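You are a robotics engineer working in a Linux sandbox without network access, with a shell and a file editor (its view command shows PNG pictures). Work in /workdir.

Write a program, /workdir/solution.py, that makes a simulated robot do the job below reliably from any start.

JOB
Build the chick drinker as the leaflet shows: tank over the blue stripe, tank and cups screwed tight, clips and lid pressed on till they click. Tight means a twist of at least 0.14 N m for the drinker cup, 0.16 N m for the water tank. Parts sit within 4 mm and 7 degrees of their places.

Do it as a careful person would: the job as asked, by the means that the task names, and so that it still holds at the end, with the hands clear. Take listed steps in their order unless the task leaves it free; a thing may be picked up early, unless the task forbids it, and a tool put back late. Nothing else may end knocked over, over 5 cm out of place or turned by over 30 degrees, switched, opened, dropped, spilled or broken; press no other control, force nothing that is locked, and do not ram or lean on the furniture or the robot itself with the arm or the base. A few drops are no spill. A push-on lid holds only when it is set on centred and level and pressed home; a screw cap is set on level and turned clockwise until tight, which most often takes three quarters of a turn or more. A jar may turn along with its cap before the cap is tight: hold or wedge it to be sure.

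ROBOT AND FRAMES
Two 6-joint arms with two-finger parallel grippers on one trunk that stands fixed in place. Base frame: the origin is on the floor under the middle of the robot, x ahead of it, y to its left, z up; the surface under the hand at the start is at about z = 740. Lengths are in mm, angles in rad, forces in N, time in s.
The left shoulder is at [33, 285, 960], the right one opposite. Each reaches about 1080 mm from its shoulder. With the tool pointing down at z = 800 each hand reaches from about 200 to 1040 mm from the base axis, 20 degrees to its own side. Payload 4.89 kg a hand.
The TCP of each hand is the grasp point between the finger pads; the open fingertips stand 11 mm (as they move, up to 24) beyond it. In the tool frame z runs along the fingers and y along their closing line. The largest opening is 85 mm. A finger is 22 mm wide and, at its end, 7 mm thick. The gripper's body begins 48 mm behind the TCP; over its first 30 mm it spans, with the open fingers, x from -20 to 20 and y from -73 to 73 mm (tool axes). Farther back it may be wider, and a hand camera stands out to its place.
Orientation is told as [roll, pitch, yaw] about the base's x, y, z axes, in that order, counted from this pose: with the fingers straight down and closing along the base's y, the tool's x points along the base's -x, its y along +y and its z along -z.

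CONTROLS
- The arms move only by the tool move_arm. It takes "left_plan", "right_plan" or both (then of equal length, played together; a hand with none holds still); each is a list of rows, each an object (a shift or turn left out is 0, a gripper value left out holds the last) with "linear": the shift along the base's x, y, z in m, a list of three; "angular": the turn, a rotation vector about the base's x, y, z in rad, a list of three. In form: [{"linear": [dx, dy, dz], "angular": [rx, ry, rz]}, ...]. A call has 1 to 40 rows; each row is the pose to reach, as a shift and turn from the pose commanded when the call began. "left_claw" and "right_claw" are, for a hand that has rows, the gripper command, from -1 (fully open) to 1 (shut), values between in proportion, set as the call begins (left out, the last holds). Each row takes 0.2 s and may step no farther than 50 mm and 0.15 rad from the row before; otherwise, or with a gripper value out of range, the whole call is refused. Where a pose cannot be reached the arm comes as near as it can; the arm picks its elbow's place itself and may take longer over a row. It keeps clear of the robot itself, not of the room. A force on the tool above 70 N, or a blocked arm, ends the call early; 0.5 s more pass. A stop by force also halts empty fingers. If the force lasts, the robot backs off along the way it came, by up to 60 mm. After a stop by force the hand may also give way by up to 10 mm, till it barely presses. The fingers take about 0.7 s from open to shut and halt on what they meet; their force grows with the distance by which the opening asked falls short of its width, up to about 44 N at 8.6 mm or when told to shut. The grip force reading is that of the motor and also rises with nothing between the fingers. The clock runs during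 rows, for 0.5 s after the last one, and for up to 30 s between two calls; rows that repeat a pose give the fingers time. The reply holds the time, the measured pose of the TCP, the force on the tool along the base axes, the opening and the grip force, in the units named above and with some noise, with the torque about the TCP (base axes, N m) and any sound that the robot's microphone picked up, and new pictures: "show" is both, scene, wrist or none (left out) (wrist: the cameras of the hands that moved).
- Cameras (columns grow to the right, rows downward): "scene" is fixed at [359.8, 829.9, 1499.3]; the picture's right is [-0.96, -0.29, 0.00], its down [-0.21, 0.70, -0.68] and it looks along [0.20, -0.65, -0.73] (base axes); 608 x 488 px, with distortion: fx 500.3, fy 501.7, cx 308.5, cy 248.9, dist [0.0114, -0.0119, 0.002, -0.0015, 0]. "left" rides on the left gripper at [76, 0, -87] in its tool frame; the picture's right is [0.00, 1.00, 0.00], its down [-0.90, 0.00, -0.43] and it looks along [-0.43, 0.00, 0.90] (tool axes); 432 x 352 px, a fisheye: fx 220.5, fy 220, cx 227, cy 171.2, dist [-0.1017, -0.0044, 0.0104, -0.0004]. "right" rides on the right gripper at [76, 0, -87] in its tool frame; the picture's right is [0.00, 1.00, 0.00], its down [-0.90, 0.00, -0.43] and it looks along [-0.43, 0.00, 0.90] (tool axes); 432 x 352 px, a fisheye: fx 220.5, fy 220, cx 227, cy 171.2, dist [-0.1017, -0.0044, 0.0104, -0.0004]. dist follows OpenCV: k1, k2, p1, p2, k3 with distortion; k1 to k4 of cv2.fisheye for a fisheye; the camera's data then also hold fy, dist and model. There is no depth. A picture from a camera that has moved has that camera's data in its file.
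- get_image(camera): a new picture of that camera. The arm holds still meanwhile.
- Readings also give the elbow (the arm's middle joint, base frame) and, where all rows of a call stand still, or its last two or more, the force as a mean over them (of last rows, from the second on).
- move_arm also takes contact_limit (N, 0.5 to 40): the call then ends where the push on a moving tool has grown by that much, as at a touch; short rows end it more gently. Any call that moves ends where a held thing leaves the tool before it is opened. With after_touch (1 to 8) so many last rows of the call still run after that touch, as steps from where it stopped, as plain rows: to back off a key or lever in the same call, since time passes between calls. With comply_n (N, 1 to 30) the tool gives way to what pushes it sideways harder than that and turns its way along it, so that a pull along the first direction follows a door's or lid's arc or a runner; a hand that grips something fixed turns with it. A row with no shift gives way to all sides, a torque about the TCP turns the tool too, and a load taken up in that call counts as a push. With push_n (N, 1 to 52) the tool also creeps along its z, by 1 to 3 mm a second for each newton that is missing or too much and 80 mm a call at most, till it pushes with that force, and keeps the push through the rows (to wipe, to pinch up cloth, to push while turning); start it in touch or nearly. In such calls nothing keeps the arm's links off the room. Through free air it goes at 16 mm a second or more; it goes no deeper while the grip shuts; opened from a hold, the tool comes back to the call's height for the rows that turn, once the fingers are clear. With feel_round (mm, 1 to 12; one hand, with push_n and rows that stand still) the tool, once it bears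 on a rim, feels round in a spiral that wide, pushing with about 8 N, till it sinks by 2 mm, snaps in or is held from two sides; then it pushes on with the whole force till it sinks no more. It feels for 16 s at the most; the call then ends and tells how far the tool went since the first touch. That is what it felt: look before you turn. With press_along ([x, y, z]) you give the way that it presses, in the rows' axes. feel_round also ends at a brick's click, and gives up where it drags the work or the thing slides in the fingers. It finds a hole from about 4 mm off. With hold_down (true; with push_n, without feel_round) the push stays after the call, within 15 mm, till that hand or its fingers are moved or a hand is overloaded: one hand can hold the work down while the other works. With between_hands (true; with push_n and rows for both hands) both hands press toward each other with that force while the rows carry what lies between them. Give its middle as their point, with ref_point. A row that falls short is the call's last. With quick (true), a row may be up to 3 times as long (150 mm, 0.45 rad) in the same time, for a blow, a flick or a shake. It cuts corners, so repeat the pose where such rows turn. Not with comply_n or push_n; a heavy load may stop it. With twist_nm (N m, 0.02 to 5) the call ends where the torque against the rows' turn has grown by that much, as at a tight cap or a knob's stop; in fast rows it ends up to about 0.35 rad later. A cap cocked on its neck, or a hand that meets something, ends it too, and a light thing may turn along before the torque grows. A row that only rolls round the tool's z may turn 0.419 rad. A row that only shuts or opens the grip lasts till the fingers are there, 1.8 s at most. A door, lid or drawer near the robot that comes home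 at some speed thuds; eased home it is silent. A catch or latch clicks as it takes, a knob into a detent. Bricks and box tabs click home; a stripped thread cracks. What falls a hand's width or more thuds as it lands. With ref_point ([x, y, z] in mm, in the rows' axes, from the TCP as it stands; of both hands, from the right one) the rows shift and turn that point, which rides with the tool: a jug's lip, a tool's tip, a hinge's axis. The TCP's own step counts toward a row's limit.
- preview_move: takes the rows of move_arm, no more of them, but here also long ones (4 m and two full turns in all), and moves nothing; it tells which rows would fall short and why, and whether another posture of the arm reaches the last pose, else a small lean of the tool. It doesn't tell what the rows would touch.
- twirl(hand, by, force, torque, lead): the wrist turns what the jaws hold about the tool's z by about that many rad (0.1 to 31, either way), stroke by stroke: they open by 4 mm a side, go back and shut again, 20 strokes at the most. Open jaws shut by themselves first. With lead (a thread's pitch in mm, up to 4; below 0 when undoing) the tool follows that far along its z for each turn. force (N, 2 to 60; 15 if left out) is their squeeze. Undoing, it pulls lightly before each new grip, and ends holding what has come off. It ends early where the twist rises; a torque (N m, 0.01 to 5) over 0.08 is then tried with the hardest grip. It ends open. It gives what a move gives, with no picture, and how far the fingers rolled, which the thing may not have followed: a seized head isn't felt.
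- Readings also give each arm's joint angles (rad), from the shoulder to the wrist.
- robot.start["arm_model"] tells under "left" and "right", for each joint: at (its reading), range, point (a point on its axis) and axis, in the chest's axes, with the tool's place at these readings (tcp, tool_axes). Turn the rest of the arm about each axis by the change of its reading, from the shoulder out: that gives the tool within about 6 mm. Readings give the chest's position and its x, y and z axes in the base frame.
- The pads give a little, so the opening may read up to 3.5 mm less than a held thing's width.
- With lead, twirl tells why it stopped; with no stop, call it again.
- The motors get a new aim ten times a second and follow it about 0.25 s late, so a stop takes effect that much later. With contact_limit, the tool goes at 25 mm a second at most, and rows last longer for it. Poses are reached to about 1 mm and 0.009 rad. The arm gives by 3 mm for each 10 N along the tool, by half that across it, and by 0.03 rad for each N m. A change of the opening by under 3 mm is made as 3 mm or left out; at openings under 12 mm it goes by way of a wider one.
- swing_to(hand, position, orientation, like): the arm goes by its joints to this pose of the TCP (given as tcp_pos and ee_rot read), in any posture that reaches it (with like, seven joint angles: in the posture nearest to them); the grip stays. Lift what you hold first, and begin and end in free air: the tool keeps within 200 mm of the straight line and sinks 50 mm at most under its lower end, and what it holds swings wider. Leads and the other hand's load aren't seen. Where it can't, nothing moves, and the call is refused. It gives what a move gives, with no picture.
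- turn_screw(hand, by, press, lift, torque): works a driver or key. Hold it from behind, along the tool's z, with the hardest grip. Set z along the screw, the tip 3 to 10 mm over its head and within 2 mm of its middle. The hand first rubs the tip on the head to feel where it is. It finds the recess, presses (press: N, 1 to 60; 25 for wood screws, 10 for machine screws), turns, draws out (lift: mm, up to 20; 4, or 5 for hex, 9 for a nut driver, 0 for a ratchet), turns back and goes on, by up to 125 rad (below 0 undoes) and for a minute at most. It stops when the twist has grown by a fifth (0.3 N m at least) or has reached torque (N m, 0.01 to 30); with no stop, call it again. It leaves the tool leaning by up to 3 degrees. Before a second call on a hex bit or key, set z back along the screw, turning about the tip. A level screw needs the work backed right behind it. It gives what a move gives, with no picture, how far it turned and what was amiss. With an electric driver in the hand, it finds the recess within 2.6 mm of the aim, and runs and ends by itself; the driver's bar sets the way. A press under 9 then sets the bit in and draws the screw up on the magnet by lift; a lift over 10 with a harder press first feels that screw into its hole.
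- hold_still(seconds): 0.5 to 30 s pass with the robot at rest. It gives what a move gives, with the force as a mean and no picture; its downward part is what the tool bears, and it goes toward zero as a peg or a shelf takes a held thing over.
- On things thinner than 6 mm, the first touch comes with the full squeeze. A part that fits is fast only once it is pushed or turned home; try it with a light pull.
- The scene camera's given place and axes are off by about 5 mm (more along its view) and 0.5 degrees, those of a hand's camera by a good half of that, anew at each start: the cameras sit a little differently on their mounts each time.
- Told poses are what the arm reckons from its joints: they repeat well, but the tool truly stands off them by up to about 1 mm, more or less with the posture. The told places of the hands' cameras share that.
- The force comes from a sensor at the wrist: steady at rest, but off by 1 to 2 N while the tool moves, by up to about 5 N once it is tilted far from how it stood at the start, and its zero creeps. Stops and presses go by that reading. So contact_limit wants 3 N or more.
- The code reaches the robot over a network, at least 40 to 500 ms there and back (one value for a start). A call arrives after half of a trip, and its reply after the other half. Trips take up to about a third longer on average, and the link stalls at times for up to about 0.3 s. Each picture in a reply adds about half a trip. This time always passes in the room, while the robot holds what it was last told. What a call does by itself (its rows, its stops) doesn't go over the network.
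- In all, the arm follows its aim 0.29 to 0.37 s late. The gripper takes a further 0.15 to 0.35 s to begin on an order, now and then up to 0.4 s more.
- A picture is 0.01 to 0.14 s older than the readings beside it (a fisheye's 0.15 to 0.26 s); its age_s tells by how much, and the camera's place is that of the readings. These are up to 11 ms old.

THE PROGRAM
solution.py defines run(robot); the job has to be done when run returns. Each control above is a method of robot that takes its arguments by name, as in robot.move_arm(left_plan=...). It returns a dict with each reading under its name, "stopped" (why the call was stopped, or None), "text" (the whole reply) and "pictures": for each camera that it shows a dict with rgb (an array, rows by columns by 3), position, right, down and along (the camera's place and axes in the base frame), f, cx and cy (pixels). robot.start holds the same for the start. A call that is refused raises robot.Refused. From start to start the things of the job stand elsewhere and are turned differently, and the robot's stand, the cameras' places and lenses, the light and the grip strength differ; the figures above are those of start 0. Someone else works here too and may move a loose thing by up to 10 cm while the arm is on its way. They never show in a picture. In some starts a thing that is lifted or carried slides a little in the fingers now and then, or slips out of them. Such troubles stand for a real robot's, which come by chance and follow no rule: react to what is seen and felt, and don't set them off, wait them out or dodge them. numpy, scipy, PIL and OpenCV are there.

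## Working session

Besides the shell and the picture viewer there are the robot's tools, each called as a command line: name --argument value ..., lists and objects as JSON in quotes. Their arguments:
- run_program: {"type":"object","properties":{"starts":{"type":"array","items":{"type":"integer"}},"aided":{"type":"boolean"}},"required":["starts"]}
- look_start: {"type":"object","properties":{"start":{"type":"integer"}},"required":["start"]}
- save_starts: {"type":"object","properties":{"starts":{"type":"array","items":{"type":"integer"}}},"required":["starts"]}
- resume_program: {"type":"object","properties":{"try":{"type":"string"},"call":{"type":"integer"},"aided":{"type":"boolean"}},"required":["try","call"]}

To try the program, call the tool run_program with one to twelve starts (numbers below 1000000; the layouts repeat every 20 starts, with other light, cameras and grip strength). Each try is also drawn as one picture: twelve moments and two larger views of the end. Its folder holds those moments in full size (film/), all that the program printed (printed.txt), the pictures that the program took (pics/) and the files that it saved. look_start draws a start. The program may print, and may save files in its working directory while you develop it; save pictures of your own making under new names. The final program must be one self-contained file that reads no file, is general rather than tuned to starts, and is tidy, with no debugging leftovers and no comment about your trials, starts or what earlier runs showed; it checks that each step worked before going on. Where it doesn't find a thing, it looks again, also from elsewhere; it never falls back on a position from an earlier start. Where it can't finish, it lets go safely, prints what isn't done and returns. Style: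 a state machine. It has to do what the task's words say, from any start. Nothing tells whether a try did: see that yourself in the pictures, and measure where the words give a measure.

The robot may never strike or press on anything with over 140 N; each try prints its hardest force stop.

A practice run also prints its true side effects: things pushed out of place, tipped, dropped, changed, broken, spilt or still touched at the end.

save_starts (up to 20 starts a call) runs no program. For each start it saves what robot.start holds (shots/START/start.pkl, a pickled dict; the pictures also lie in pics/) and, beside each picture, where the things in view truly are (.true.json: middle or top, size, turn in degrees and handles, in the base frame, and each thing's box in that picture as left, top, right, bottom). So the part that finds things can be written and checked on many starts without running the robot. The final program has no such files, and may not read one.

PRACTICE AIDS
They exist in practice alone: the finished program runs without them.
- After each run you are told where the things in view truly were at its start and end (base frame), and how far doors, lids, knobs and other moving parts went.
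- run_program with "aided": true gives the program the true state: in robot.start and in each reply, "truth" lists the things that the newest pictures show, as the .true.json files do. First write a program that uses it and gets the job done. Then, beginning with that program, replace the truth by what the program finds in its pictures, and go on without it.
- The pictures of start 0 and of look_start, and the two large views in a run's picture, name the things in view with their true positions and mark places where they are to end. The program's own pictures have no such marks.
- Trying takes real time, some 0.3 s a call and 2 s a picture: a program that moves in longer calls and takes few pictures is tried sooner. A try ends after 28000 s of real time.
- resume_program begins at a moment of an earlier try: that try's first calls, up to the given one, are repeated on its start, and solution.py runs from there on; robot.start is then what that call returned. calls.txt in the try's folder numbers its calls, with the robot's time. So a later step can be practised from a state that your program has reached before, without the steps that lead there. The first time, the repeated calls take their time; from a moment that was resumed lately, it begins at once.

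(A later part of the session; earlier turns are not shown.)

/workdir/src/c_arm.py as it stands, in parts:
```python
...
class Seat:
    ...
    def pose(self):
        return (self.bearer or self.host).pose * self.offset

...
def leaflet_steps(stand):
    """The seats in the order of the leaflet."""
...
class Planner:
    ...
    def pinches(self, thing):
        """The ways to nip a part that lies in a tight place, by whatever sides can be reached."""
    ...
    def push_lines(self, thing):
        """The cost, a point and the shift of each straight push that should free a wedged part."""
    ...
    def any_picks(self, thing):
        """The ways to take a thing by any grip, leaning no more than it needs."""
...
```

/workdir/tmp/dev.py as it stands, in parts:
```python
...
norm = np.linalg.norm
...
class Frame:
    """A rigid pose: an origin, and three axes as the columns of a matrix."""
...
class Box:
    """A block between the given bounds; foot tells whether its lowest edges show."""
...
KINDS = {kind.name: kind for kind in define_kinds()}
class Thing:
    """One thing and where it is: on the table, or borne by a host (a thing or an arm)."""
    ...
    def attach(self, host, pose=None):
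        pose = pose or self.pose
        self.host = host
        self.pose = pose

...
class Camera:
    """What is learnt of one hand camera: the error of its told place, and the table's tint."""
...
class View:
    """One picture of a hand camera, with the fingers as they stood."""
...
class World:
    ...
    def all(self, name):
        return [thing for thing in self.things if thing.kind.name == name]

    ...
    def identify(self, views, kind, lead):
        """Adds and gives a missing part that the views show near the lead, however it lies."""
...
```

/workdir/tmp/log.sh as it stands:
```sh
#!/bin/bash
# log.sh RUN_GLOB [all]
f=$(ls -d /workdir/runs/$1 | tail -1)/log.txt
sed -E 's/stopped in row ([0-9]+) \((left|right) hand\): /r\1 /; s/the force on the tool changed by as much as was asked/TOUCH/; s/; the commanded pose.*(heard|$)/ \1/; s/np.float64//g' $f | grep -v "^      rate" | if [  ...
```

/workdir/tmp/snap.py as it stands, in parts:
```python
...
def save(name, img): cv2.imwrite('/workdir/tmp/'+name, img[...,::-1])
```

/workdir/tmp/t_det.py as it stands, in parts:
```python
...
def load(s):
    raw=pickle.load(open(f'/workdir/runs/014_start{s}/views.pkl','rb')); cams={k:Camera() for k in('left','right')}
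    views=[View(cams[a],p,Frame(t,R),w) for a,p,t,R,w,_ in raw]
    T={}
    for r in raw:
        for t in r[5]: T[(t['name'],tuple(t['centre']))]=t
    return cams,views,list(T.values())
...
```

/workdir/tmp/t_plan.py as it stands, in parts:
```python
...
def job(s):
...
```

```bash
cd /workdir && ls runs | tail -12; tmp/log.sh 041_start113 | tail -40
```

```text
040_start104
040_start107
040_start108
040_start109
041_start110
041_start111
041_start112
041_start113
041_start114
041_start115
041_start116
041_start117
  truth strainer<744.6 18.2 740.0 y1.969 t0.000> off [-1.44  0.25  0.  ] yaw 25.0 tilt 0
PLAN strainer
  pick left strainer<744.6 18.2 740.0 y1.969 t0.000> Grip(width=54, tips=26.5, along=0.0, turn=0.0, give=0.0) <744.6 18.2 785.9 y-2.743 t-0.000> score 37.3 spot None
GRASP strainer
ALIGN strainer
  held 0.86 slide -0.3 (0.86)
  stand 0.78 <783.5 230.4 740.0 y-1.566 t0.000> [-0.68  0.41  0.  ]
  truth stand<783.5 230.4 740.0 y-1.566 t0.000> off [-1.49  0.45  0.  ] yaw -90.0 tilt 0
  truth strainer<772.7 313.0 996.0 y2.876 t0.007> off [-1.28 -0.11  0.02] yaw 77.0 tilt 1
INSERT strainer
  short -0.4 aside [-0.17  0.4   0.39]
RELEASE strainer
  truth strainer<783.0 351.9 934.0 y2.886 t0.000> off [-2.03  0.86 -0.  ] yaw 78.0 tilt 0
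  confirm 1.81 colour 0.98 [-0.23  0.35 -0.  ]
PLAN strainer
  pick left lid<899.6 313.0 740.0 y-0.000 t0.000> Grip(width=18, tips=14.5, along=0.0, turn=0.0, give=0.0) <901.0 311.6 779.2 y-0.785 t-0.120> score 24.5 spot None
APPROACH lid
  route 0.82 230 [<782.8 351.2 1048.0 y-1.827 t-0.006>, <875.0 310.1 1048.0 y-0.785 t-0.120>]
  truth lid<900.5 312.8 740.0 y-0.000 t0.000> off [-1.5   0.82  0.  ] yaw -39.0 tilt 0
PLAN lid
  pick left lid<900.5 312.8 740.0 y-0.000 t0.000> Grip(width=18, tips=14.5, along=0.0, turn=0.0, give=0.0) <901.9 311.4 779.2 y-0.785 t-0.120> score 26.9 spot None
GRASP lid
ALIGN lid
  route 0.76 230 [<860.1 311.6 1068.4 y-0.784 t-0.120>, <793.9 312.0 1068.4 y-1.303 t-0.120>]
INJECT lid <864.8 311.0 1046.2 y-0.784 t-0.120>
TROUBLE the lid has left the fingers
RECOVER lid
  dropped lid<863.4 311.6 1006.9 y0.001 t0.002> last held [ 864.64  310.49 1045.95]
PLAN lid
SEARCH lid
      places 0.78 [783. 347. 988.] 0.71 [778. 291. 990.] 0.69 [858. 262. 767.] 0.20 [808. 363. 928.]
  truths [('lid', [863.0, 258.0, 755.0], -8.0, 138)] suspects [('lid', array([783.02, 346.8 , 987.8 ])), ('lid', array([778.01, 290.81, 989.67])), ('lid', array([857.93, 261.83, 766.51]))]
INSPECT lid
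  truths [('lid', [863.0, 258.0, 755.0], -8.0, 138)] suspects [783.02 346.8  987.8 ]
      places 0.40 [851. 276. 767.] 0.03 [796. 339. 983.]
  identified 1.43 lid<866.4 263.8 766.6 y0.702 t-0.594> [860.47 258.79 754.96]
INSPECT lid
PLAN lid
SHOVE lid
FINISH lid
```

```bash
cd /workdir && cat src/c_arm.py
```

```text
# ------------------------------------------------------------------------------------ the arms

class Arm:
    """One arm with its gripper and camera. Every move is reckoned from the measured pose."""
    OPEN = 85.3
    REACH = 811  # from the shoulder to the first wrist joint, a little short of stretched out
    CAMERA = np.array([76.35, 0, -86.7])  # its place in the tool frame

    def __init__(self, robot, side, sounds):
        self.robot, self.side, self.sounds = robot, side, sounds
        self.sign = 1 if side == 'left' else -1
        self.shoulder = np.add(robot.start['chest position'], (60, 420 * self.sign, 0))
        self.camera = Camera()
        self.load, self.load_width = None, 0.0
        self.last_held = None  # the last place where the load was surely held
        self.bias = np.zeros(3)  # how the camera's told place differs from the tool's, hereabouts
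        self.read(robot.start)

    def read(self, reply):
        axes = Rotation.from_euler('xyz', reply[f'{self.side}_ee_rot']).as_matrix() @ TOOL_DOWN
        self.pose = Frame(reply[f'{self.side}_tcp_pos'] + self.bias, axes)
        self.width = reply[f'{self.side}_gripper_width']
        self.force = np.array(reply[f'{self.side}_wrist_force'])

    def call(self, control, **arguments):
        try:
            reply = getattr(self.robot, control)(**arguments)
        except self.robot.Refused as refusal:
            raise Trouble(f'{control} was refused: {refusal}') from refusal
        self.read(reply)
        for heard in re.findall(r'^heard: (.*)$', reply['text'], re.MULTILINE):
            self.sounds.update(re.findall(r'\w+', heard))
        extra = [l[:160] for l in reply['text'].split('\n') if not l.startswith(('left_', 'right_', 'chest', 'clock', 'left joints', 'right joints', 'stopped in row', 'stops so far', 'truth'))]  #DBG
        Arm.calls = getattr(Arm, 'calls', 0) + 1  #DBG
        log('    #%d %.0fs %s' % (Arm.calls, reply['clock'], self.side[0]), self.pose, 'w%.1f' % self.width, 'F', self.force, 'T', np.array(reply[self.side + '_wrist_torque']), {k: v for k, v in arguments.items() if 'plan' not in k and 'claw' not in k and k != 'hand'} or '', (reply["stopped"] or "")[:130], *extra)  #DBG
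        return reply

    def heading(self, tool):
        """The direction in which the arm points when the tool has this pose."""
        x, y, _ = tool.outer(-242.2 * UP) - self.shoulder
        return np.arctan2(y, x) + self.sign * np.arcsin(min(1.0, 134 / np.hypot(x, y)))

    def roll(self, tool):
        """The last joint's angle, near enough."""
        aside = Frame.upright(0, 0, 0, self.heading(tool)).axes[:, 1] @ tool.axes
        return np.arctan2(-aside[0], aside[1])

    def limb(self, tool):
        """How much reach is to spare at this pose, and balls that cover wrist and forearm."""
        ahead, aside, _ = Frame.upright(0, 0, 0, self.heading(tool)).axes.T
        axis = np.cross(tool.axes[:, 2], aside)
        wrist = tool.outer(-242.2 * UP) - 100 * axis / norm(axis)
        end = wrist + 127 * self.sign * aside
        out, up = (end - self.shoulder) @ ahead, (end - self.shoulder) @ UP
        length = np.hypot(out, up)
        cosine = (length ** 2 + 425 ** 2 - 392 ** 2) / (2 * 425 * length)
        rise = np.arctan2(up, out) + np.arccos(np.clip(cosine, -1, 1))
        elbow = self.shoulder + 425 * (np.cos(rise) * ahead + np.sin(rise) * UP)
        middles = [wrist, (wrist + end) / 2, *np.linspace(end, elbow, 7)]
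        balls = np.c_[middles, [62, 48, 62] + [52] * 6]
        angles = 2.95 - abs(self.roll(tool)), norm(axis) - 0.55
        from_other_arm = wrist @ (0.88, 0.48 * self.sign, 0) - 140
        return min(self.REACH - length, out - 150, from_other_arm, 200 * min(angles)), balls

    def sweep(self, start, goal, step):
        """Poses from start to goal, that keep the last joint within its range."""
        ends = []
        for tool in (start, goal):
            yaw = self.heading(tool) + self.roll(tool)
            lean = turn_of(tool_pose(0, 0, 0, yaw).axes.T @ tool.axes)
            ends.append(np.array([*tool.origin, yaw, *lean]))
        change = ends[1] - ends[0]
        count = int(max(norm(change[:3]) / step, norm(change[3:]) / 0.135)) + 1
        return [tool_pose(*state[:4]) * Frame(axes=turned(state[4:]))
                for state in np.linspace(*ends, count + 1)[1:]]

    def play(self, start, poses, width=None, **options):
        rows = [{'linear': list((pose.origin - start.origin) / 1000),
                 'angular': list(turn_of(pose.axes @ start.axes.T))} for pose in poses]
        if width is not None:
            options[f'{self.side}_claw'] = float(np.clip(1 - 2 * width / self.OPEN, -1, 1))
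        return self.call('move_arm', **{f'{self.side}_plan': rows}, **options)

    def move(self, goal, step=45, rest=0, width=None):
        """Goes to the goal through free air, by steps of this length; gently with a load."""
        start = self.pose
        poses = self.sweep(start, goal, min(step, 24) if self.load else step)
        parts = -(-len(poses) // 21)
        for part in np.array_split(np.array(poses), parts):
            resting = [goal] * rest * (part[-1] is poses[-1])
            reply = self.play(start, [*part, *resting], width)
            start = part[-1]
            self.check_load()
            if reply['stopped']:
                raise Trouble(f'the {self.side} arm was stopped: {reply["stopped"]}')
        if norm(self.pose.origin - goal.origin) > 20:
            raise Trouble(f'the {self.side} arm fell short')

    def settle(self, goal, width=None):
        """Goes to the goal and takes out what error is left."""
        self.move(goal, 25, 1, width)
        if norm(self.pose.origin - goal.origin) > 0.3:
            self.move(goal, 25, 1)

    def feel(self, shift, limit, step=2.5):
        """Shifts the tool slowly till it meets this force; tells whether it did."""
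        count = min(38, int(norm(shift) / step) + 1)
        poses = [self.pose.shifted(shift * share) for share in np.linspace(0, 1, count + 1)[1:]]
        touched = self.play(self.pose, poses, contact_limit=limit)['stopped']
        self.check_load()
        return bool(touched)

    def feel_round(self, way):
        """Pushes the load along the way and rubs it round; tells whether it found a hold."""
        reply = self.play(self.pose, [self.pose] * 2, push_n=8, feel_round=3,
                          press_along=way.tolist())
        self.check_load()
        return bool(re.search('sank|snapped|two sides', reply['stopped'] or ''))

    def nudge(self, shift):
        """Shifts the tool's aim a little, whatever it presses on."""
        self.play(self.pose, [self.pose.shifted(shift)] * 2)

    def twirl(self, angle, torque, pitch):
        """Screws the load on or off; gives the angle rolled and whether it ended tight."""
        reply = self.call('twirl', hand=self.side, by=angle, force=20, torque=torque,
                          lead=np.copysign(pitch, angle))
        rolled = re.search(r'fingers rolled: (-?[\d.]+)', reply['text'])
        return abs(float(rolled[1])) if rolled else 0.0, 'torque' in (reply['stopped'] or '')

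    def set_jaws(self, width):
        self.play(self.pose, [self.pose], width)

    @property
    def dropped(self):
        return bool(self.load) and self.width < self.load_width - 6

    @property
    def grip_depth(self):
        """How far the load reaches up between the fingers."""
        top = self.load.pose.outer(self.load.kind.hull)[:, 2].max()
        return top - finger_floor(self.pose, self.width)

    def check_load(self):
        if self.dropped:
            raise Trouble(f'the {self.load.kind.name} has left the fingers')
        self.last_held = self.pose.origin

    def look(self):
        """Takes a picture, and brings the tool's pose into agreement with the camera's."""
        reply = self.robot.get_image(camera=self.side)
        picture = reply['pictures'][self.side]
        change = picture['position'] - self.pose.outer(self.CAMERA)
        self.bias, self.pose = self.bias + change, self.pose.shifted(change)
        view = View(self.camera, picture, self.pose, self.width)
        Arm.calls = getattr(Arm, 'calls', 0) + 1; Arm.truth = reply.get('truth') or []  #DBG
        log('    #%d picture' % Arm.calls, self.bias)  #DBG
        return view


# ------------------------------------------------------------------------------------ planning

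@dataclass(eq=False)
class Seat:
    """Where a part belongs on its host, and how it is brought home.

    It slides home over the last depth mm, and first comes to rest proud mm short of its place.
    """
    part: str
    host: object  # the stand, or the seat of the part that bears this one
    offset: Frame
    depth: float
    proud: float = 0.0
    snap: float = 0.0  # the greatest force with which it may be pressed till it clicks
    pitch: float = 0.0  # that of its thread
    way: tuple = (0, 0, -1)
    pokes: tuple = ()  # the grips by which shut fingers can push it home again
    thing: Thing = None
    loose: bool = False  # whether the part may have worked loose, or was not felt to be home
    tries: int = 0
    tendings: int = 0  # those in a row that did not help

    @property
    def bearer(self):
        return self.host.thing if isinstance(self.host, Seat) else self.host

    @property
    def pose(self):
        return (self.bearer or self.host).pose * self.offset

    def takes(self, part):
        """Whether the seat is free and a part that was found astray lies in it after all."""
        if self.thing or not self.bearer or part.kind.name != self.part:
            return False
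        places = [self.pose * Frame.upright(0, 0, self.proud, turn) for turn in part.kind.turns]
        return any(part.pose.near(place, 4, 0.2) for place in places)


def leaflet_steps(stand):
    """The seats in the order of the leaflet."""
    at = Frame.upright
    pipe = Seat('pipe', stand, at(0, 0, 56), 22)
    pokes = Grip(0, 19), Grip(0, 19, along=7, turn=HALF / 2)
    clips = [Seat('clip', stand, at(x, 0, 64), 15, 1.1, snap=38, pokes=pokes) for x in SADDLES]
    plugs = [Seat('plug', pipe, at(x, 0, -1, yaw), 16, way=(-1, 0, 0), pokes=(Grip(0, 5, 29.5),))
             for x, yaw in ((162, 0), (-162, HALF))]
    cups = [Seat('cup', pipe, at(x, 0, 22), 7, 4.4, pitch=1.5) for x in BRASS_STUDS[::-1]]
    floats = [Seat('float', cup, at(0, 0, 16), 22) for cup in cups]
    tank = Seat('tank', pipe, at(BLUE_STUD, 0, 22), 9, 5, pitch=1.5)
    strainer = Seat('strainer', tank, at(0, 0, 116), 24)
    lid = Seat('lid', strainer, at(0, 0, 33), 8, 1, snap=26, pokes=(Grip(0, 28),))
    return [pipe, *clips, *plugs, *cups, *floats, tank, strainer, lid]


@dataclass
class Pick:
    """A way to take a thing: by which arm and grip, at which pose of the tool."""
    score: float
    arm: Arm
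    thing: Thing
    grip: Grip
    tool: Frame
    lookout: Frame
    spot: Frame = None  # where to set it down, if it cannot go straight to its seat

    @property
    def hold(self):
        """The thing's pose in the tool frame."""
        return self.tool.inverse() * self.thing.pose


@dataclass
class Landing:
    """A way to put a held thing down: its turn at the place, and where to look from before."""
    score: float
    turn: Frame
    lookout: Frame


def best_of(options):
    return max(options, key=lambda option: option.score, default=None)


class Planner:
    """Chooses grasps, places and routes that are within reach and clear of the things."""
    SPREAD = 14  # how much wider than a part the jaws stand when they take or leave it
    RISE = 68  # how far over a part the hand looks at it
    LEANS = (0.0, 0.12, 0.25, 0.38, 0.5, 0.62, 0.74)

    def __init__(self, world, arms):
        self.world, self.arms = world, arms
        self.blocked = []  # spots on which a part could not be set down
        self.tried = []  # poses of the tool for grasps that failed and for pushes

    def attempts(self, tool):
        return sum(tool.near(other, 8, 0.4) for other in self.tried)

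    def gaps(self, arm, tools, width, skip=(), load=None, extra=()):
        """The gap between arm and things at each of these poses; -inf if one is impossible."""
        limbs = [arm.limb(tool) for tool in tools]
        if min(spare for spare, _ in limbs) < 0:
            return np.full(len(tools), -np.inf)
        hand = np.vstack([finger_balls(round(width)), BODY_BALLS])
        if load:
            kind, hold = load
            hand = np.vstack([hand, np.c_[hold.outer(kind.hull), np.zeros(len(kind.hull))]])
        balls = np.array([np.vstack([np.c_[tool.outer(hand[:, :3]), hand[:, 3]], limb])
                          for tool, (_, limb) in zip(tools, limbs)])
        middles, radii = balls[..., :3], balls[..., 3]
        if (middles[..., 2] - 1.13 * radii)[radii > 0].min() < TABLE + 1:
            return np.full(len(tools), -np.inf)
        gaps = [(thing.distance(middles) - radii).min(1) for thing in (*self.world.things, *extra)
                if thing not in skip and not thing.held]
        return np.min([np.full(len(tools), 1000), *gaps], 0)

    def clearance(self, *arguments, **options):
        """The least of the gaps."""
        return self.gaps(*arguments, **options).min()

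    @staticmethod
    def effort(arm, tool):
        """What counts against a pose: a long turn to it, and an arm or wrist near its limit."""
        return (3 * abs(arm.roll(tool) - arm.roll(arm.pose)) + 8 * max(0, abs(arm.roll(tool)) - 2)
                + 0.15 * max(0, 40 - arm.limb(tool)[0]))

    @staticmethod
    def gripping(grip, turn, pitch, rise):
        """The tool's pose on a part, the middle of the pads this far over the grip's tips."""
        pads = Frame((grip.along, 0, grip.tips + rise), turned(UP * turn) @ turned([0, pitch, 0]))
        tool = tool_pose(0, 0, fingertip(grip.width) - 7, 0)
        return Frame.upright(0, 0, 0, grip.turn) * pads * tool

    def holds(self, kind, grip, lean):
        """The poses that a standing part can have in the tool frame, by this grip and lean."""
        for turn, pitch in itertools.product((0, HALF) if kind.period else (0,), {lean, -lean}):
            yield self.gripping(grip, turn, pitch, 7 * np.cos(lean) + 11 * np.sin(lean)).inverse()

    def pick(self, arm, thing, grip, tool, least):
        """The pick with the tool at this pose; None unless it leaves more than the least gap."""
        path = [tool * Frame(-UP * back) for back in (0, 20, 45, self.RISE)]
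        gap = self.clearance(arm, path, grip.width + self.SPREAD, [thing])
        failures = self.attempts(tool)
        if gap <= least or failures >= 2:
            return None
        score = min(gap, 22) - self.effort(arm, tool) - 30 * tool.lean - 15 * failures
        return Pick(score, arm, thing, grip, tool, path[-1])

    def picks(self, arm, thing, grip, hold, least):
        """The ways to take a standing thing with this hold."""
        tools = [thing.pose * Frame.upright(0, 0, 0, turn) * hold.inverse()
< truncated lines 313-380 >
...thing.kind.hull)
        loose, lengths = world.loose(), np.arange(50, 240, 10)
        fixed = [other for other in world.things if other not in loose]

        def gaps(others, places):
            return np.min([other.distance(places) for other in others if other is not thing], 0)

        for way in circle(16) @ world.stand.pose.axes.T:
            aside = np.cross(UP, way)
            half = abs((points - thing.middle) @ aside).max()
            for offset in (0, *both(half - 8), *both(half + 2)):
                swing = abs(offset) / half  # pushed at one end, its middle goes half as far
                middles = thing.middle + np.outer(lengths / (1 + swing), way)
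                roomy = lengths[gaps(fixed, middles) > thing.kind.bounds.high[1] + 36]
                if roomy.size:
                    swept = points + np.linspace(0, roomy[0] * way, 10)[:, None]
                    least = gaps(fixed, swept).min(1)
                    if least.min() > min(least[0], 0) - 1:
                        crowding = max(0, 10 - gaps(world.things, swept[-5:]).min())
                        cost = roomy[0] + 40 * swing + 30 * (swing > 1) + 5 * crowding
                        yield cost, thing.middle + offset * aside, roomy[0] * way

    def push_starts(self, thing, point, way):
        """The poses in which shut fingers stand just behind a part, on a line through the point."""
        balls, backs = finger_balls(0), np.arange(0, 200, 2)
        tips = balls[:, 2] > 0  # they must meet the part first, and well below its top
        heights = max(thing.lowest, TABLE) + 6, TABLE + 46  # at its foot, or over the stand's base
        for lean, height, quarter in itertools.product((0, 0.35, 0.7), heights, range(4)):
            upright = tool_pose(0, 0, 0, np.arctan2(way[1], way[0]) + quarter * HALF / 2)
            tip = Frame((*point[:2], height), turned([0, -lean, 0])) * upright
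            tool = tip * Frame(-UP * fingertip(0))
            places = tool.outer(balls[:, :3]) - np.outer(backs, way)[:, None]
            touching = backs[(thing.distance(places) < balls[:, 3]).any(1)]
            bearing = backs[(thing.distance(places + 7 * UP) < balls[:, 3])[:, tips].any(1)]
            if touching.size and bearing.size and touching[-1] < bearing[-1] + 16:
                yield tool.shifted(-way * (touching[-1] + 6))

    def shove(self, thing):
        """An arm, its starting pose and its shift, to push a part that no grasp fits."""
        for least, line in itertools.product((4, 1), sorted(self.push_lines(thing), key=first)):
            _, point, shift = line
            starts = self.push_starts(thing, point, shift / norm(shift))
            for start, arm in itertools.product(starts, self.arms):
                down = [start.shifted(UP * rise) for rise in (0, 20, 45, self.RISE)]
                across = [start.shifted(shift * share) for share in np.linspace(0, 1, 12)]
                if (self.attempts(start) < 2 and self.clearance(arm, down, 0) > 1
                        and self.clearance(arm, down + across, 0, [thing]) > least):
                    return arm, start, shift
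        return None

    def posture(self, thing, hold, width):
        """How a part so held is put on a table at the origin.

        It stands, or falls upright, if the hand can lean far enough; else it is laid on its side.
        Held between its top and foot, it is put down as it lies.
        """
        kind, tool = thing.kind, hold.inverse()
        axis, leans, steady = tool.axes[:, 1], (-0.7, 1.15), min(0.5, 13 / kind.bounds.high[2])
        if kind.name == 'pipe' and abs(tool.axes[2, 0]) < 0.01:
            axis, leans, steady = tool.axes[:, 0], both(0.95), 0.7
        lean = np.arctan2(np.cross(axis, tool.axes[:, 2])[2], -tool.axes[2, 2])
        tilt = lean - np.clip(lean, *leans)
        if abs(tilt) > steady:
            tilt = np.copysign(max(abs(tilt), HALF / 2), tilt)
        pose = Frame(axes=turned(-tilt * axis) if abs(axis[2]) < 0.3 else thing.pose.axes)
        fingers = min(finger_floor(pose * tool, width + more) for more in (0, self.SPREAD))
        return pose.shifted(-UP * min(pose.outer(kind.hull)[:, 2].min(), fingers - 2.4))

    def landing(self, arm, thing, hold, width, seat):
        """The best way to bring a part, so held, to its seat, or to poke it with shut jaws."""
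        kind, options = thing.kind, []
        spread, load, least = (self.SPREAD, (kind, hold), 8) if width else (0, None, 1.5)
        for angle in kind.turns:
            turn = Frame.upright(0, 0, 0, angle)
            place = seat.pose * turn
            tool = place * hold.inverse()
            entry = tool.shifted(-place.axes @ seat.way * (seat.depth + 5))
            gap = self.clearance(arm, [tool, entry], width + spread, [thing, seat.bearer])
            if gap <= min(2, least):
                continue
            for rise, ahead in itertools.product((62, 42), (40, 20, 0)):
                above = entry.shifted(UP * (tool.origin[2] + rise - entry.origin[2]))
                lookout = above.shifted(-ahead * tool.axes[:, 0] * (1, 1, 0))
                if self.clearance(arm, [above, lookout], width, [thing], load) > least:
                    across = abs(tool.axes[:, 1] @ seat.pose.axes[:, 0]) * (not kind.period)
                    score = min(gap, 22) - self.effort(arm, tool) + (rise + ahead) / 5 + 6 * across
                    options.append(Landing(score, turn, lookout))
                    break
        return best_of(options)

    def deliveries(self, thing, seat, pokes=()):
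        """Triples of arm, hold and landing by which the part can be brought to its seat, or poked.

        A threaded part must be held upright; others lean far only where nothing else reaches.
        """
        found = []
        for lean in (*self.LEANS, 1.0, 1.2) if pokes else self.LEANS[:1 if seat.pitch else 5]:
            for grip in pokes or thing.kind.grips[:1] if not found or lean < 0.2 else ():
                found += [(arm, hold, landing)
                          for arm in self.arms for hold in self.holds(thing.kind, grip, lean)
                          if (landing := self.landing(arm, thing, hold, grip.width, seat))]
        return found

    def direct(self, thing, deliveries, least=4):
        """The best pick from which the same arm can bring the thing to its seat."""
        if not thing.stands:
            return None
        options = []
        for arm, hold, landing in sorted(deliveries, key=lambda way: way[1].lean):
            if options and hold.lean > options[0].tool.lean + 0.01:
                break
            for pick in self.picks(arm, thing, thing.kind.grips[0], hold, least):
                pick.score += landing.score / 2
                options.append(pick)
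        return best_of(options)

    def any_picks(self, thing):
        """The ways to take a thing by any grip, leaning no more than it needs."""
        if not thing.stands:
            return [pick for grip in thing.kind.grips for pick in self.righting_picks(thing, grip)]
        options = []
        for lean in self.LEANS:
            for arm, grip in itertools.product(self.arms, thing.kind.grips):
                for hold in self.holds(thing.kind, grip, lean):
                    options += self.picks(arm, thing, grip, hold, 1)
            if options and best_of(options).score > 10 - 30 * lean:
                break
        return options

    def relay(self, thing, deliveries, pinching=False):
        """The best pick of any sort, with a spot from which the thing can go on to its seat."""
        picks = self.pinches if pinching else self.any_picks
        options = sorted(picks(thing) if deliveries else [], key=lambda pick: -pick.score)
        for rank, pick in enumerate(options):
            if sum(better.arm is pick.arm for better in options[:rank]) < 2:
                pick.spot = self.spot(pick.arm, thing, pick.hold, pick.grip.width, deliveries)
                if pick.spot:
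                    return pick
        return None

    def free_places(self, thing, arms):
        """Bare places on the table for the thing; near, roomy ones in easy reach first."""
        kind, others = thing.kind, [other for other in self.world.things if other is not thing]
        places = np.array([(x, y, TABLE) for x in range(380, 900, 30)
                           for y in range(-360, 620, 30)])
        gaps = [other.distance(places + 10 * UP) for other in others]
        gaps += [norm(places - spot.origin, axis=1) for spot in self.blocked]
        room = np.min(gaps, 0) - 40 - min(kind.radius, 30) - 0.45 * kind.bounds.high[2]
        places, room = places[room > 0], room[room > 0]
        reach = [np.min([norm((places - arm.shoulder)[:, :2], axis=1) for arm in choice], 0)
                 for choice in arms]
        cost = (norm(places - thing.pose.origin, axis=1) - 3 * np.minimum(room, 70)
                + 4 * np.maximum(np.max(reach, 0) - 780, 0))
        return (place for place in places[np.argsort(cost)[:150]]
                if self.world.is_bare(place, kind.radius + 30))

    def spot(self, arm, thing, hold, width, deliveries):
        """A pose on the table for the held thing, from which it can go on to its seat.

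        A part that is to lie on its side is easiest to right if its top points at the robot.
        """
        kind, posture = thing.kind, self.posture(thing, hold, width)
        deliveries = [way for way in deliveries if way[1].lean < 0.01] or deliveries

        def cost(pose):
            lying = pose * posture
            return self.effort(arm, lying * hold.inverse()) + 25 * lying.axes[0, 2]

        for place in self.free_places(thing, [[arm], [way[0] for way in deliveries] or [arm]]):
            poses = [Frame.upright(*place, yaw) for yaw in np.arange(0, FULL, FULL / 12)]
            for pose in sorted(poses, key=cost):
                tool = pose * posture * hold.inverse()
                path = [tool.shifted(way * rise) for way in (UP, -tool.axes[:, 2])
                        for rise in (0, 30, self.RISE)]
                if self.clearance(arm, path, width + self.SPREAD, [thing], (kind, hold)) > 20:
                    with thing.imagined(pose):
                        if not deliveries or self.direct(thing, deliveries, 15):
                            return pose * posture
                    if not kind.period:
                        break
        return None

    def vantages(self, arm, place, rise, count=3):
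        """Poses, at least rise over a place, from which the camera sees it from several sides."""
        heading, options = arm.heading(tool_pose(*place, 0)), []
        samples = place + 15 * circle(6)
        for roll in np.linspace(-2.6, 2.6, 11):
            tool = tool_pose(*place, heading + roll) * Frame((55, 0, 0))
            poses = (self.raised(arm, tool, place[2] + rise + more) for more in range(0, 240, 40))
            for pose in poses:
                if self.clearance(arm, [pose], Arm.OPEN) > 30:
                    eye = pose.outer(Arm.CAMERA)
                    depths = [thing.depth(eye, samples) for thing in self.world.things]
                    merit = np.mean(np.min(depths, 0) > 0.93) - norm(eye - place) / 400
                    options.append((merit, (eye - place) / norm(eye - place), pose))
                    break

        def worth(choice):
            spread = min(norm(one[1] - other[1]) for one in choice for other in choice
                         if one is not other)
            return sum(map(first, choice)) + 2 * spread

        choice = max(itertools.combinations(options, count), key=worth, default=options)
        poses = [pose for _, _, pose in choice]
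        return poses if arm.roll(arm.pose) < 0 else poses[::-1]

    def escape(self, arm):
        """The sideways shift after which the load can rise without catching on an overhang."""
        def merit(shift):
            path = [arm.pose.shifted(shift) * Frame(-UP * back) for back in range(4, self.RISE, 8)]
            gap = self.clearance(arm, path, arm.width, load=(arm.load.kind, arm.load.offset))
            return min(gap, 8) - norm(shift) / 10

        return max([np.zeros(3), *circle(8) * 12, *circle(8) * 24], key=merit)

    def route(self, arm, goal, width):
        """Poses by which the arm gets to the goal: up, across and down, as low as is clear.

        It may come close to things only near its ends. If need be it crosses nearer to the robot.
        """
        ends, load = (arm.pose, goal), arm.load and (arm.load.kind, arm.load.offset)
        end_gaps = [self.clearance(arm, [tool], width, load=load) for tool in ends]
        near = [(tool.origin, gap - 3) for tool, gap in zip(ends, end_gaps) if np.isfinite(gap)]
        least = min([0] + [gap - 3 for _, gap in near])
        # The tank is the one loose thing that is tall enough to be moved into the way.
        leeway = Kind('leeway', 0, ROUND, (Drum(115, (0, 130)),), ())
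        tanks = [Thing(leeway, tank.pose) for tank in self.world.loose('tank')]

        def wanted(tool):
            return min([30] + [gap + norm(tool.origin - place) / 8 for place, gap in near])

        def room(start, end, extra=()):
            """The least share that is left of the wanted gap."""
            tools = arm.sweep(start, end, 30)
            gaps = self.gaps(arm, tools, width, load=load, extra=extra)
            return min((gap - least) / (wanted(tool) - least) for gap, tool in zip(gaps, tools))

        most, best, lowest = 0.25, None, max(end.origin[2] for end in ends)
        for inward, height in itertools.product((0, 50, 130, 230), np.arange(lowest, 1260, 30)):
            corners = [self.raised(arm, tool, height, inward) for tool in ends]
            share = min(room(ends[0], corners[0]), room(corners[1], ends[1]))
            if share > most and (share := min(share, room(*corners, tanks))) > most:
                most, best = share, corners
                if share >= 1:
                    break
        log('  route %.2f' % most, inward, best) if inward else 0  #DBG
        if not best:
            raise Trouble(f'the {arm.side} arm has no clear way')
        detour = [corner for corner, end in zip(best, ends) if norm(corner.origin - end.origin) > 3]
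        return [*detour, goal]

    @staticmethod
    def raised(arm, tool, height, inward=0):
        """The tool at this height, drawn in as far as its reach needs; upright if drawn in more."""
        tool = tool.shifted(UP * (height - tool.origin[2]))
        way = (arm.shoulder - tool.origin) * (1, 1, 0)
        if inward:
            roll = np.clip(arm.roll(tool), *both(2.8 - inward / 200))
            tool = tool_pose(*tool.origin, arm.heading(tool_pose(*tool.origin, 0)) + roll)
        for _ in range(int(max(norm(way) - 480, 0) / 8)):
            if arm.limb(tool)[0] > inward + 1:
                break
            tool = tool.shifted(8 * way / norm(way))
        return tool
```

```bash
cd /workdir && cat tmp/t104.py; ls runs/041_start113 | head -80; cat build.sh
```

```text
from t_plan import *
for f,pose in (('040_start104/inspect084',None),('040_start102/inspect122',None),('040_start102/inspect092',None)):
  import glob
  f=sorted(glob.glob('/workdir/runs/'+f[:13]+'inspect*'))[0] if '104' in f else '/workdir/runs/%s.pkl'%f
  d=pickle.load(open(f,'rb'))
  j=job(5); W=j.world; W.things=[Thing(KINDS[n],Frame(o,a)) for n,o,a in d['things']]
  views=[]; t=d['table']; W.table=Box(t[:2],t[2:],(739,740))
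  for v in d['views']:
    cam=Camera(); cam.error=Frame(*v['error']); cam.tints=v['tints']; views.append(View(cam,v['pic'],Frame(*v['tool']),v['width']))
  th=W.identify(views,KINDS['pipe'],d['place']); print(th)
  j.seats=leaflet_steps(W.stand); j.seat=j.seats[0]; P=j.planner
  pk=j.choose_pick(j.seat) or j.clear_way(); print(pk and (pk.thing,pk.grip,pk.tool))
  print(P.shove(th))
calls.txt
film
film.png
inspect074.pkl
inspect1028.pkl
inspect1062.pkl
inspect107.pkl
inspect1086.pkl
inspect1155.pkl
inspect1230.pkl
inspect1279.pkl
inspect130.pkl
inspect157.pkl
inspect186.pkl
inspect218.pkl
inspect248.pkl
inspect277.pkl
inspect308.pkl
inspect380.pkl
inspect417.pkl
inspect444.pkl
inspect473.pkl
inspect578.pkl
inspect635.pkl
inspect689.pkl
inspect715.pkl
inspect805.pkl
inspect881.pkl
inspect956.pkl
log.txt
pics
printed.txt
s048_pick_pipe.pkl
s079_pick_pipe.pkl
s087_down_pipe.pkl
s1001_pick_float.pkl
s1010_down_float.pkl
s1033_pick_float.pkl
s1042_down_float.pkl
s1065_pick_float.pkl
s1089_pick_float.pkl
s1098_seat_float.pkl
s1107_done_float.pkl
s110_pick_pipe.pkl
s1112_pick_tank.pkl
s1120_down_tank.pkl
s1129_pick_tank.pkl
s1158_pick_tank.pkl
s1167_seat_tank.pkl
s1180_seat_stand.pkl
s1192_seat_stand.pkl
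s1204_pick_strainer.pkl
s1233_pick_strainer.pkl
s1241_seat_strainer.pkl
s1251_done_strainer.pkl
s1254_pick_lid.pkl
s135_pick_pipe.pkl
s160_pick_pipe.pkl
s168_down_pipe.pkl
s191_pick_pipe.pkl
s198_down_pipe.pkl
s221_pick_pipe.pkl
s230_down_pipe.pkl
s251_pick_pipe.pkl
s280_pick_pipe.pkl
s290_down_pipe.pkl
s311_pick_pipe.pkl
s319_seat_pipe.pkl
s332_seat_pipe.pkl
s344_seat_pipe.pkl
s353_done_pipe.pkl
s356_pick_clip.pkl
s383_pick_clip.pkl
s391_down_clip.pkl
s397_pick_clip.pkl
s420_pick_clip.pkl
s446_pick_clip.pkl
s455_down_clip.pkl
s476_pick_clip.pkl
s484_seat_clip.pkl
#!/bin/bash
# build.sh dev|final : joins src/*.py into solution.py; final drops the #DBG lines
cd /workdir
cat src/[a-e]_*.py > tmp/dev.py
if [ "$1" = final ]; then printf '%s\n' "$(grep -v '#DBG' tmp/dev.py)" > solution.py; elif [ "$1" = dev ]; then cp tmp/dev.py solution.py; fi
```

```bash
cd /workdir && sed -n 310,384p src/c_arm.py; cat > tmp/t113.py <<'E'
from t_plan import *
import time
d=pickle.load(open('/workdir/runs/041_start113/inspect1279.pkl','rb'))
j=job(5); W=j.world; W.things=[Thing(KINDS[n],Frame(o,a)) for n,o,a in d['things']]
views=[]; t=d['table']; W.table=Box(t[:2],t[2:],(739,740))
for v in d['views']:
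    cam=Camera(); cam.error=Frame(*v['error']); cam.tints=v['tints']; views.append(View(cam,v['pic'],Frame(*v['tool']),v['width']))
th=W.identify(views,KINDS['lid'],d['place']); print(th, th.middle, th.pose.axes[:,2], d['truth'])
j.seats=leaflet_steps(W.stand); j.seat=j.seats[-1]; P=j.planner
for s in j.seats[:-1]:
    s.thing=min(W.all(s.part),key=lambda t:norm(t.pose.origin-s.pose.origin)); s.thing.attach(s.bearer)
print(W.things)
print('picks',len(P.any_picks(th)),len(P.pinches(th)))
L=sorted(P.push_lines(th),key=first)
for l in L: print(l)
from PIL import Image
Image.fromarray(np.hstack([v['pic']['rgb'] for v in d['views']])).save('/workdir/tmp/o.png')
E
cd tmp && python t113.py
```

```text
    def picks(self, arm, thing, grip, hold, least):
        """The ways to take a standing thing with this hold."""
        tools = [thing.pose * Frame.upright(0, 0, 0, turn) * hold.inverse()
                 for turn in ((0,) if thing.kind.period else thing.kind.turns)]
        return [pick for tool in tools if (pick := self.pick(arm, thing, grip, tool, least))]

    def straddles(self, tool, width, thing):
        """Whether the open fingers get round the thing without touching it."""
        balls = np.vstack([finger_balls(round(width + more)) + (0, 0, -rise, 0)
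                           for more, rise in ((6, 0), (self.SPREAD, 12), (self.SPREAD, 24))])
        return (thing.distance(tool.outer(balls[:, :3])) > balls[:, 3]).all()

    def righting_picks(self, thing, grip):
        """The ways to take a toppled thing, the better the more upright they can put it down."""
        turns = (0, HALF) if thing.kind.period else thing.kind.turns
        floor = max(thing.lowest, TABLE)
        if thing.kind.name == 'pipe':
            tools = [roll * self.gripping(grip, turn, 0, 13.5)
                     for roll in quarter_rolls(UP * grip.width / 2) for turn in turns]
        else:
            tools = [self.gripping(grip, turn, pitch, 7)
                     for pitch in np.linspace(-HALF, HALF, 48, endpoint=False) for turn in turns]
        for tool in (thing.pose * tool for tool in tools):
            if tool.lean > 1.15 or abs(tool.axes[2, 1]) > 0.4:
                continue
            back = max(0, floor + 3 - finger_floor(tool, grip.width)) / np.cos(tool.lean)
            tool = tool * Frame(-UP * back)
            if back > 10 or not self.straddles(tool, grip.width, thing):
                continue
            for pick in filter(None, (self.pick(arm, thing, grip, tool, 1) for arm in self.arms)):
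                posture = self.posture(thing, pick.hold, grip.width)
                leans = np.array([tool.lean, (posture * pick.hold.inverse()).lean])
                futile = posture.tilt > max(thing.pose.tilt - 0.3, 0.75)
                pick.score += (30 * tool.lean - 10 * leans @ leans - 25 * posture.tilt - 30 * futile
                               - back / 2 - 30 * abs(tool.axes[2, 1]))
                yield pick

    def pinch(self, thing, pads):
        """The picks with the pads about here, if the part will neither squirt out nor swing far."""
        steps = (-10, -4, 4, 10), np.arange(4, -27, -6), np.arange(-42, 43)
        x, z, y = np.meshgrid(*steps, indexing='ij')
        inside = thing.distance(pads.outer(np.stack([x, y, z], -1))) < 0
        low, high = y.min(-1, where=inside, initial=99), y.max(-1, where=inside, initial=-99)
        width, chord = high.max() - low.min() + 1, (high - low)[1:3, 1:].max()
        swing = (width - chord) / 22 * norm(thing.kind.bounds.high - thing.kind.middle)
        if chord < max(10, (high - low).max() - 2) or width > Arm.OPEN - self.SPREAD or swing > 35:
            return
        tool = pads * Frame((0, (high.max() + low.min()) / 2, 7 - fingertip(width)))
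        grip = Grip(width, give=width - 12)
        for arm in self.arms if self.straddles(tool, width, thing) else ():
            if (pick := self.pick(arm, thing, grip, tool, 1)):
                if self.clearance(arm, [tool], chord, [thing]) > 0:
                    pick.score -= (width - chord + norm(pads.origin - thing.middle)) / 2
                    yield pick

    def pinches(self, thing):
        """The ways to nip a part that lies in a tight place, by whatever sides can be reached."""
        points, options = thing.pose.outer(thing.kind.hull), []
        for lean in (0, 0.35, -0.35, 0.7, -0.7):
            lowest, top = max(thing.lowest, TABLE) + 10 + 8 * abs(lean), points[:, 2].max()
            heights = {max(lowest, z) for z in (top - 14, top - 28, min(top - 28, thing.middle[2]))}
            for yaw, height in itertools.product(np.arange(0, FULL, FULL / 24), heights):
                upright = tool_pose(*thing.middle[:2], height, yaw)
                reach = min(abs(upright.inner(points)[:, 0]).max(), 60)
                for shift in np.linspace(-0.8, 0.8, 7) * reach:
                    options += self.pinch(thing, upright.nudged([shift, 0, 0, 0, lean, 0]))
        return options

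    def push_lines(self, thing):
        """The cost, a point and the shift of each straight push that should free a wedged part."""
        world, points = self.world, thing.pose.outer(thing.kind.hull)
        loose, lengths = world.loose(), np.arange(50, 240, 10)
        fixed = [other for other in world.things if other not in loose]

        def gaps(others, places):
lid<866.4 263.8 766.6 y0.702 t-0.594> [860.47 258.79 754.96] [-0.43 -0.36 -0.83] [{'name': 'tank lid', 'centre': [863.0, 258.0, 755.0], 'size': [54.0, 54.0, 28.0], 'yaw': -8.0, 'tilt': 138, 'foot_top_z': [719.0, 791.0]}]
[stand<783.5 230.4 740.0 y-1.566 t0.000>, leaflet<965.0 112.5 740.0 y0.060 t0.000>, cup<784.8 110.0 818.0 y0.792 t0.000>, float<784.1 189.9 834.0 y0.530 t0.000>, float<784.8 110.0 834.0 y1.053 t0.000>, clip<783.9 150.4 804.0 y1.576 t0.000>, plug<784.6 67.9 795.0 y-1.565 t0.000>, pipe<783.6 229.9 796.0 y-1.565 t0.000>, clip<783.1 310.4 804.0 y1.576 t0.000>, plug<782.5 391.9 795.0 y1.577 t0.000>, cup<784.1 189.9 818.0 y0.792 t0.000>, cup<783.7 269.9 818.0 y-2.350 t0.000>, float<783.7 269.9 834.0 y1.053 t0.000>, tank<783.0 351.9 818.0 y2.886 t0.000>, strainer<783.0 351.9 934.0 y2.886 t0.000>, lid<866.4 263.8 766.6 y0.702 t-0.594>]
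picks 0 0
(np.float64(130.0), array([860.47, 258.79, 754.96]), array([ 49.18, 120.34,   0.  ]))
(np.float64(188.1890747234774), array([842.86, 251.4 , 754.96]), array([  61.93, -147.53,    0.  ]))
(np.float64(188.1890747234774), array([878.07, 266.18, 754.96]), array([  61.93, -147.53,    0.  ]))
(np.float64(207.92525012761516), array([860.47, 258.79, 754.96]), array([ -0.85, 180.  ,   0.  ]))
(np.float64(248.63125906528694), array([879.12, 251.16, 754.96]), array([ 83.23, 203.65,   0.  ]))
(np.float64(248.63125906528694), array([841.82, 266.41, 754.96]), array([ 83.23, 203.65,   0.  ]))
(np.float64(314.5980196023789), array([833.64, 247.53, 754.96]), array([  77.41, -184.41,    0.  ]))
(np.float64(314.5980196023789), array([887.29, 270.05, 754.96]), array([  77.41, -184.41,    0.  ]))
```

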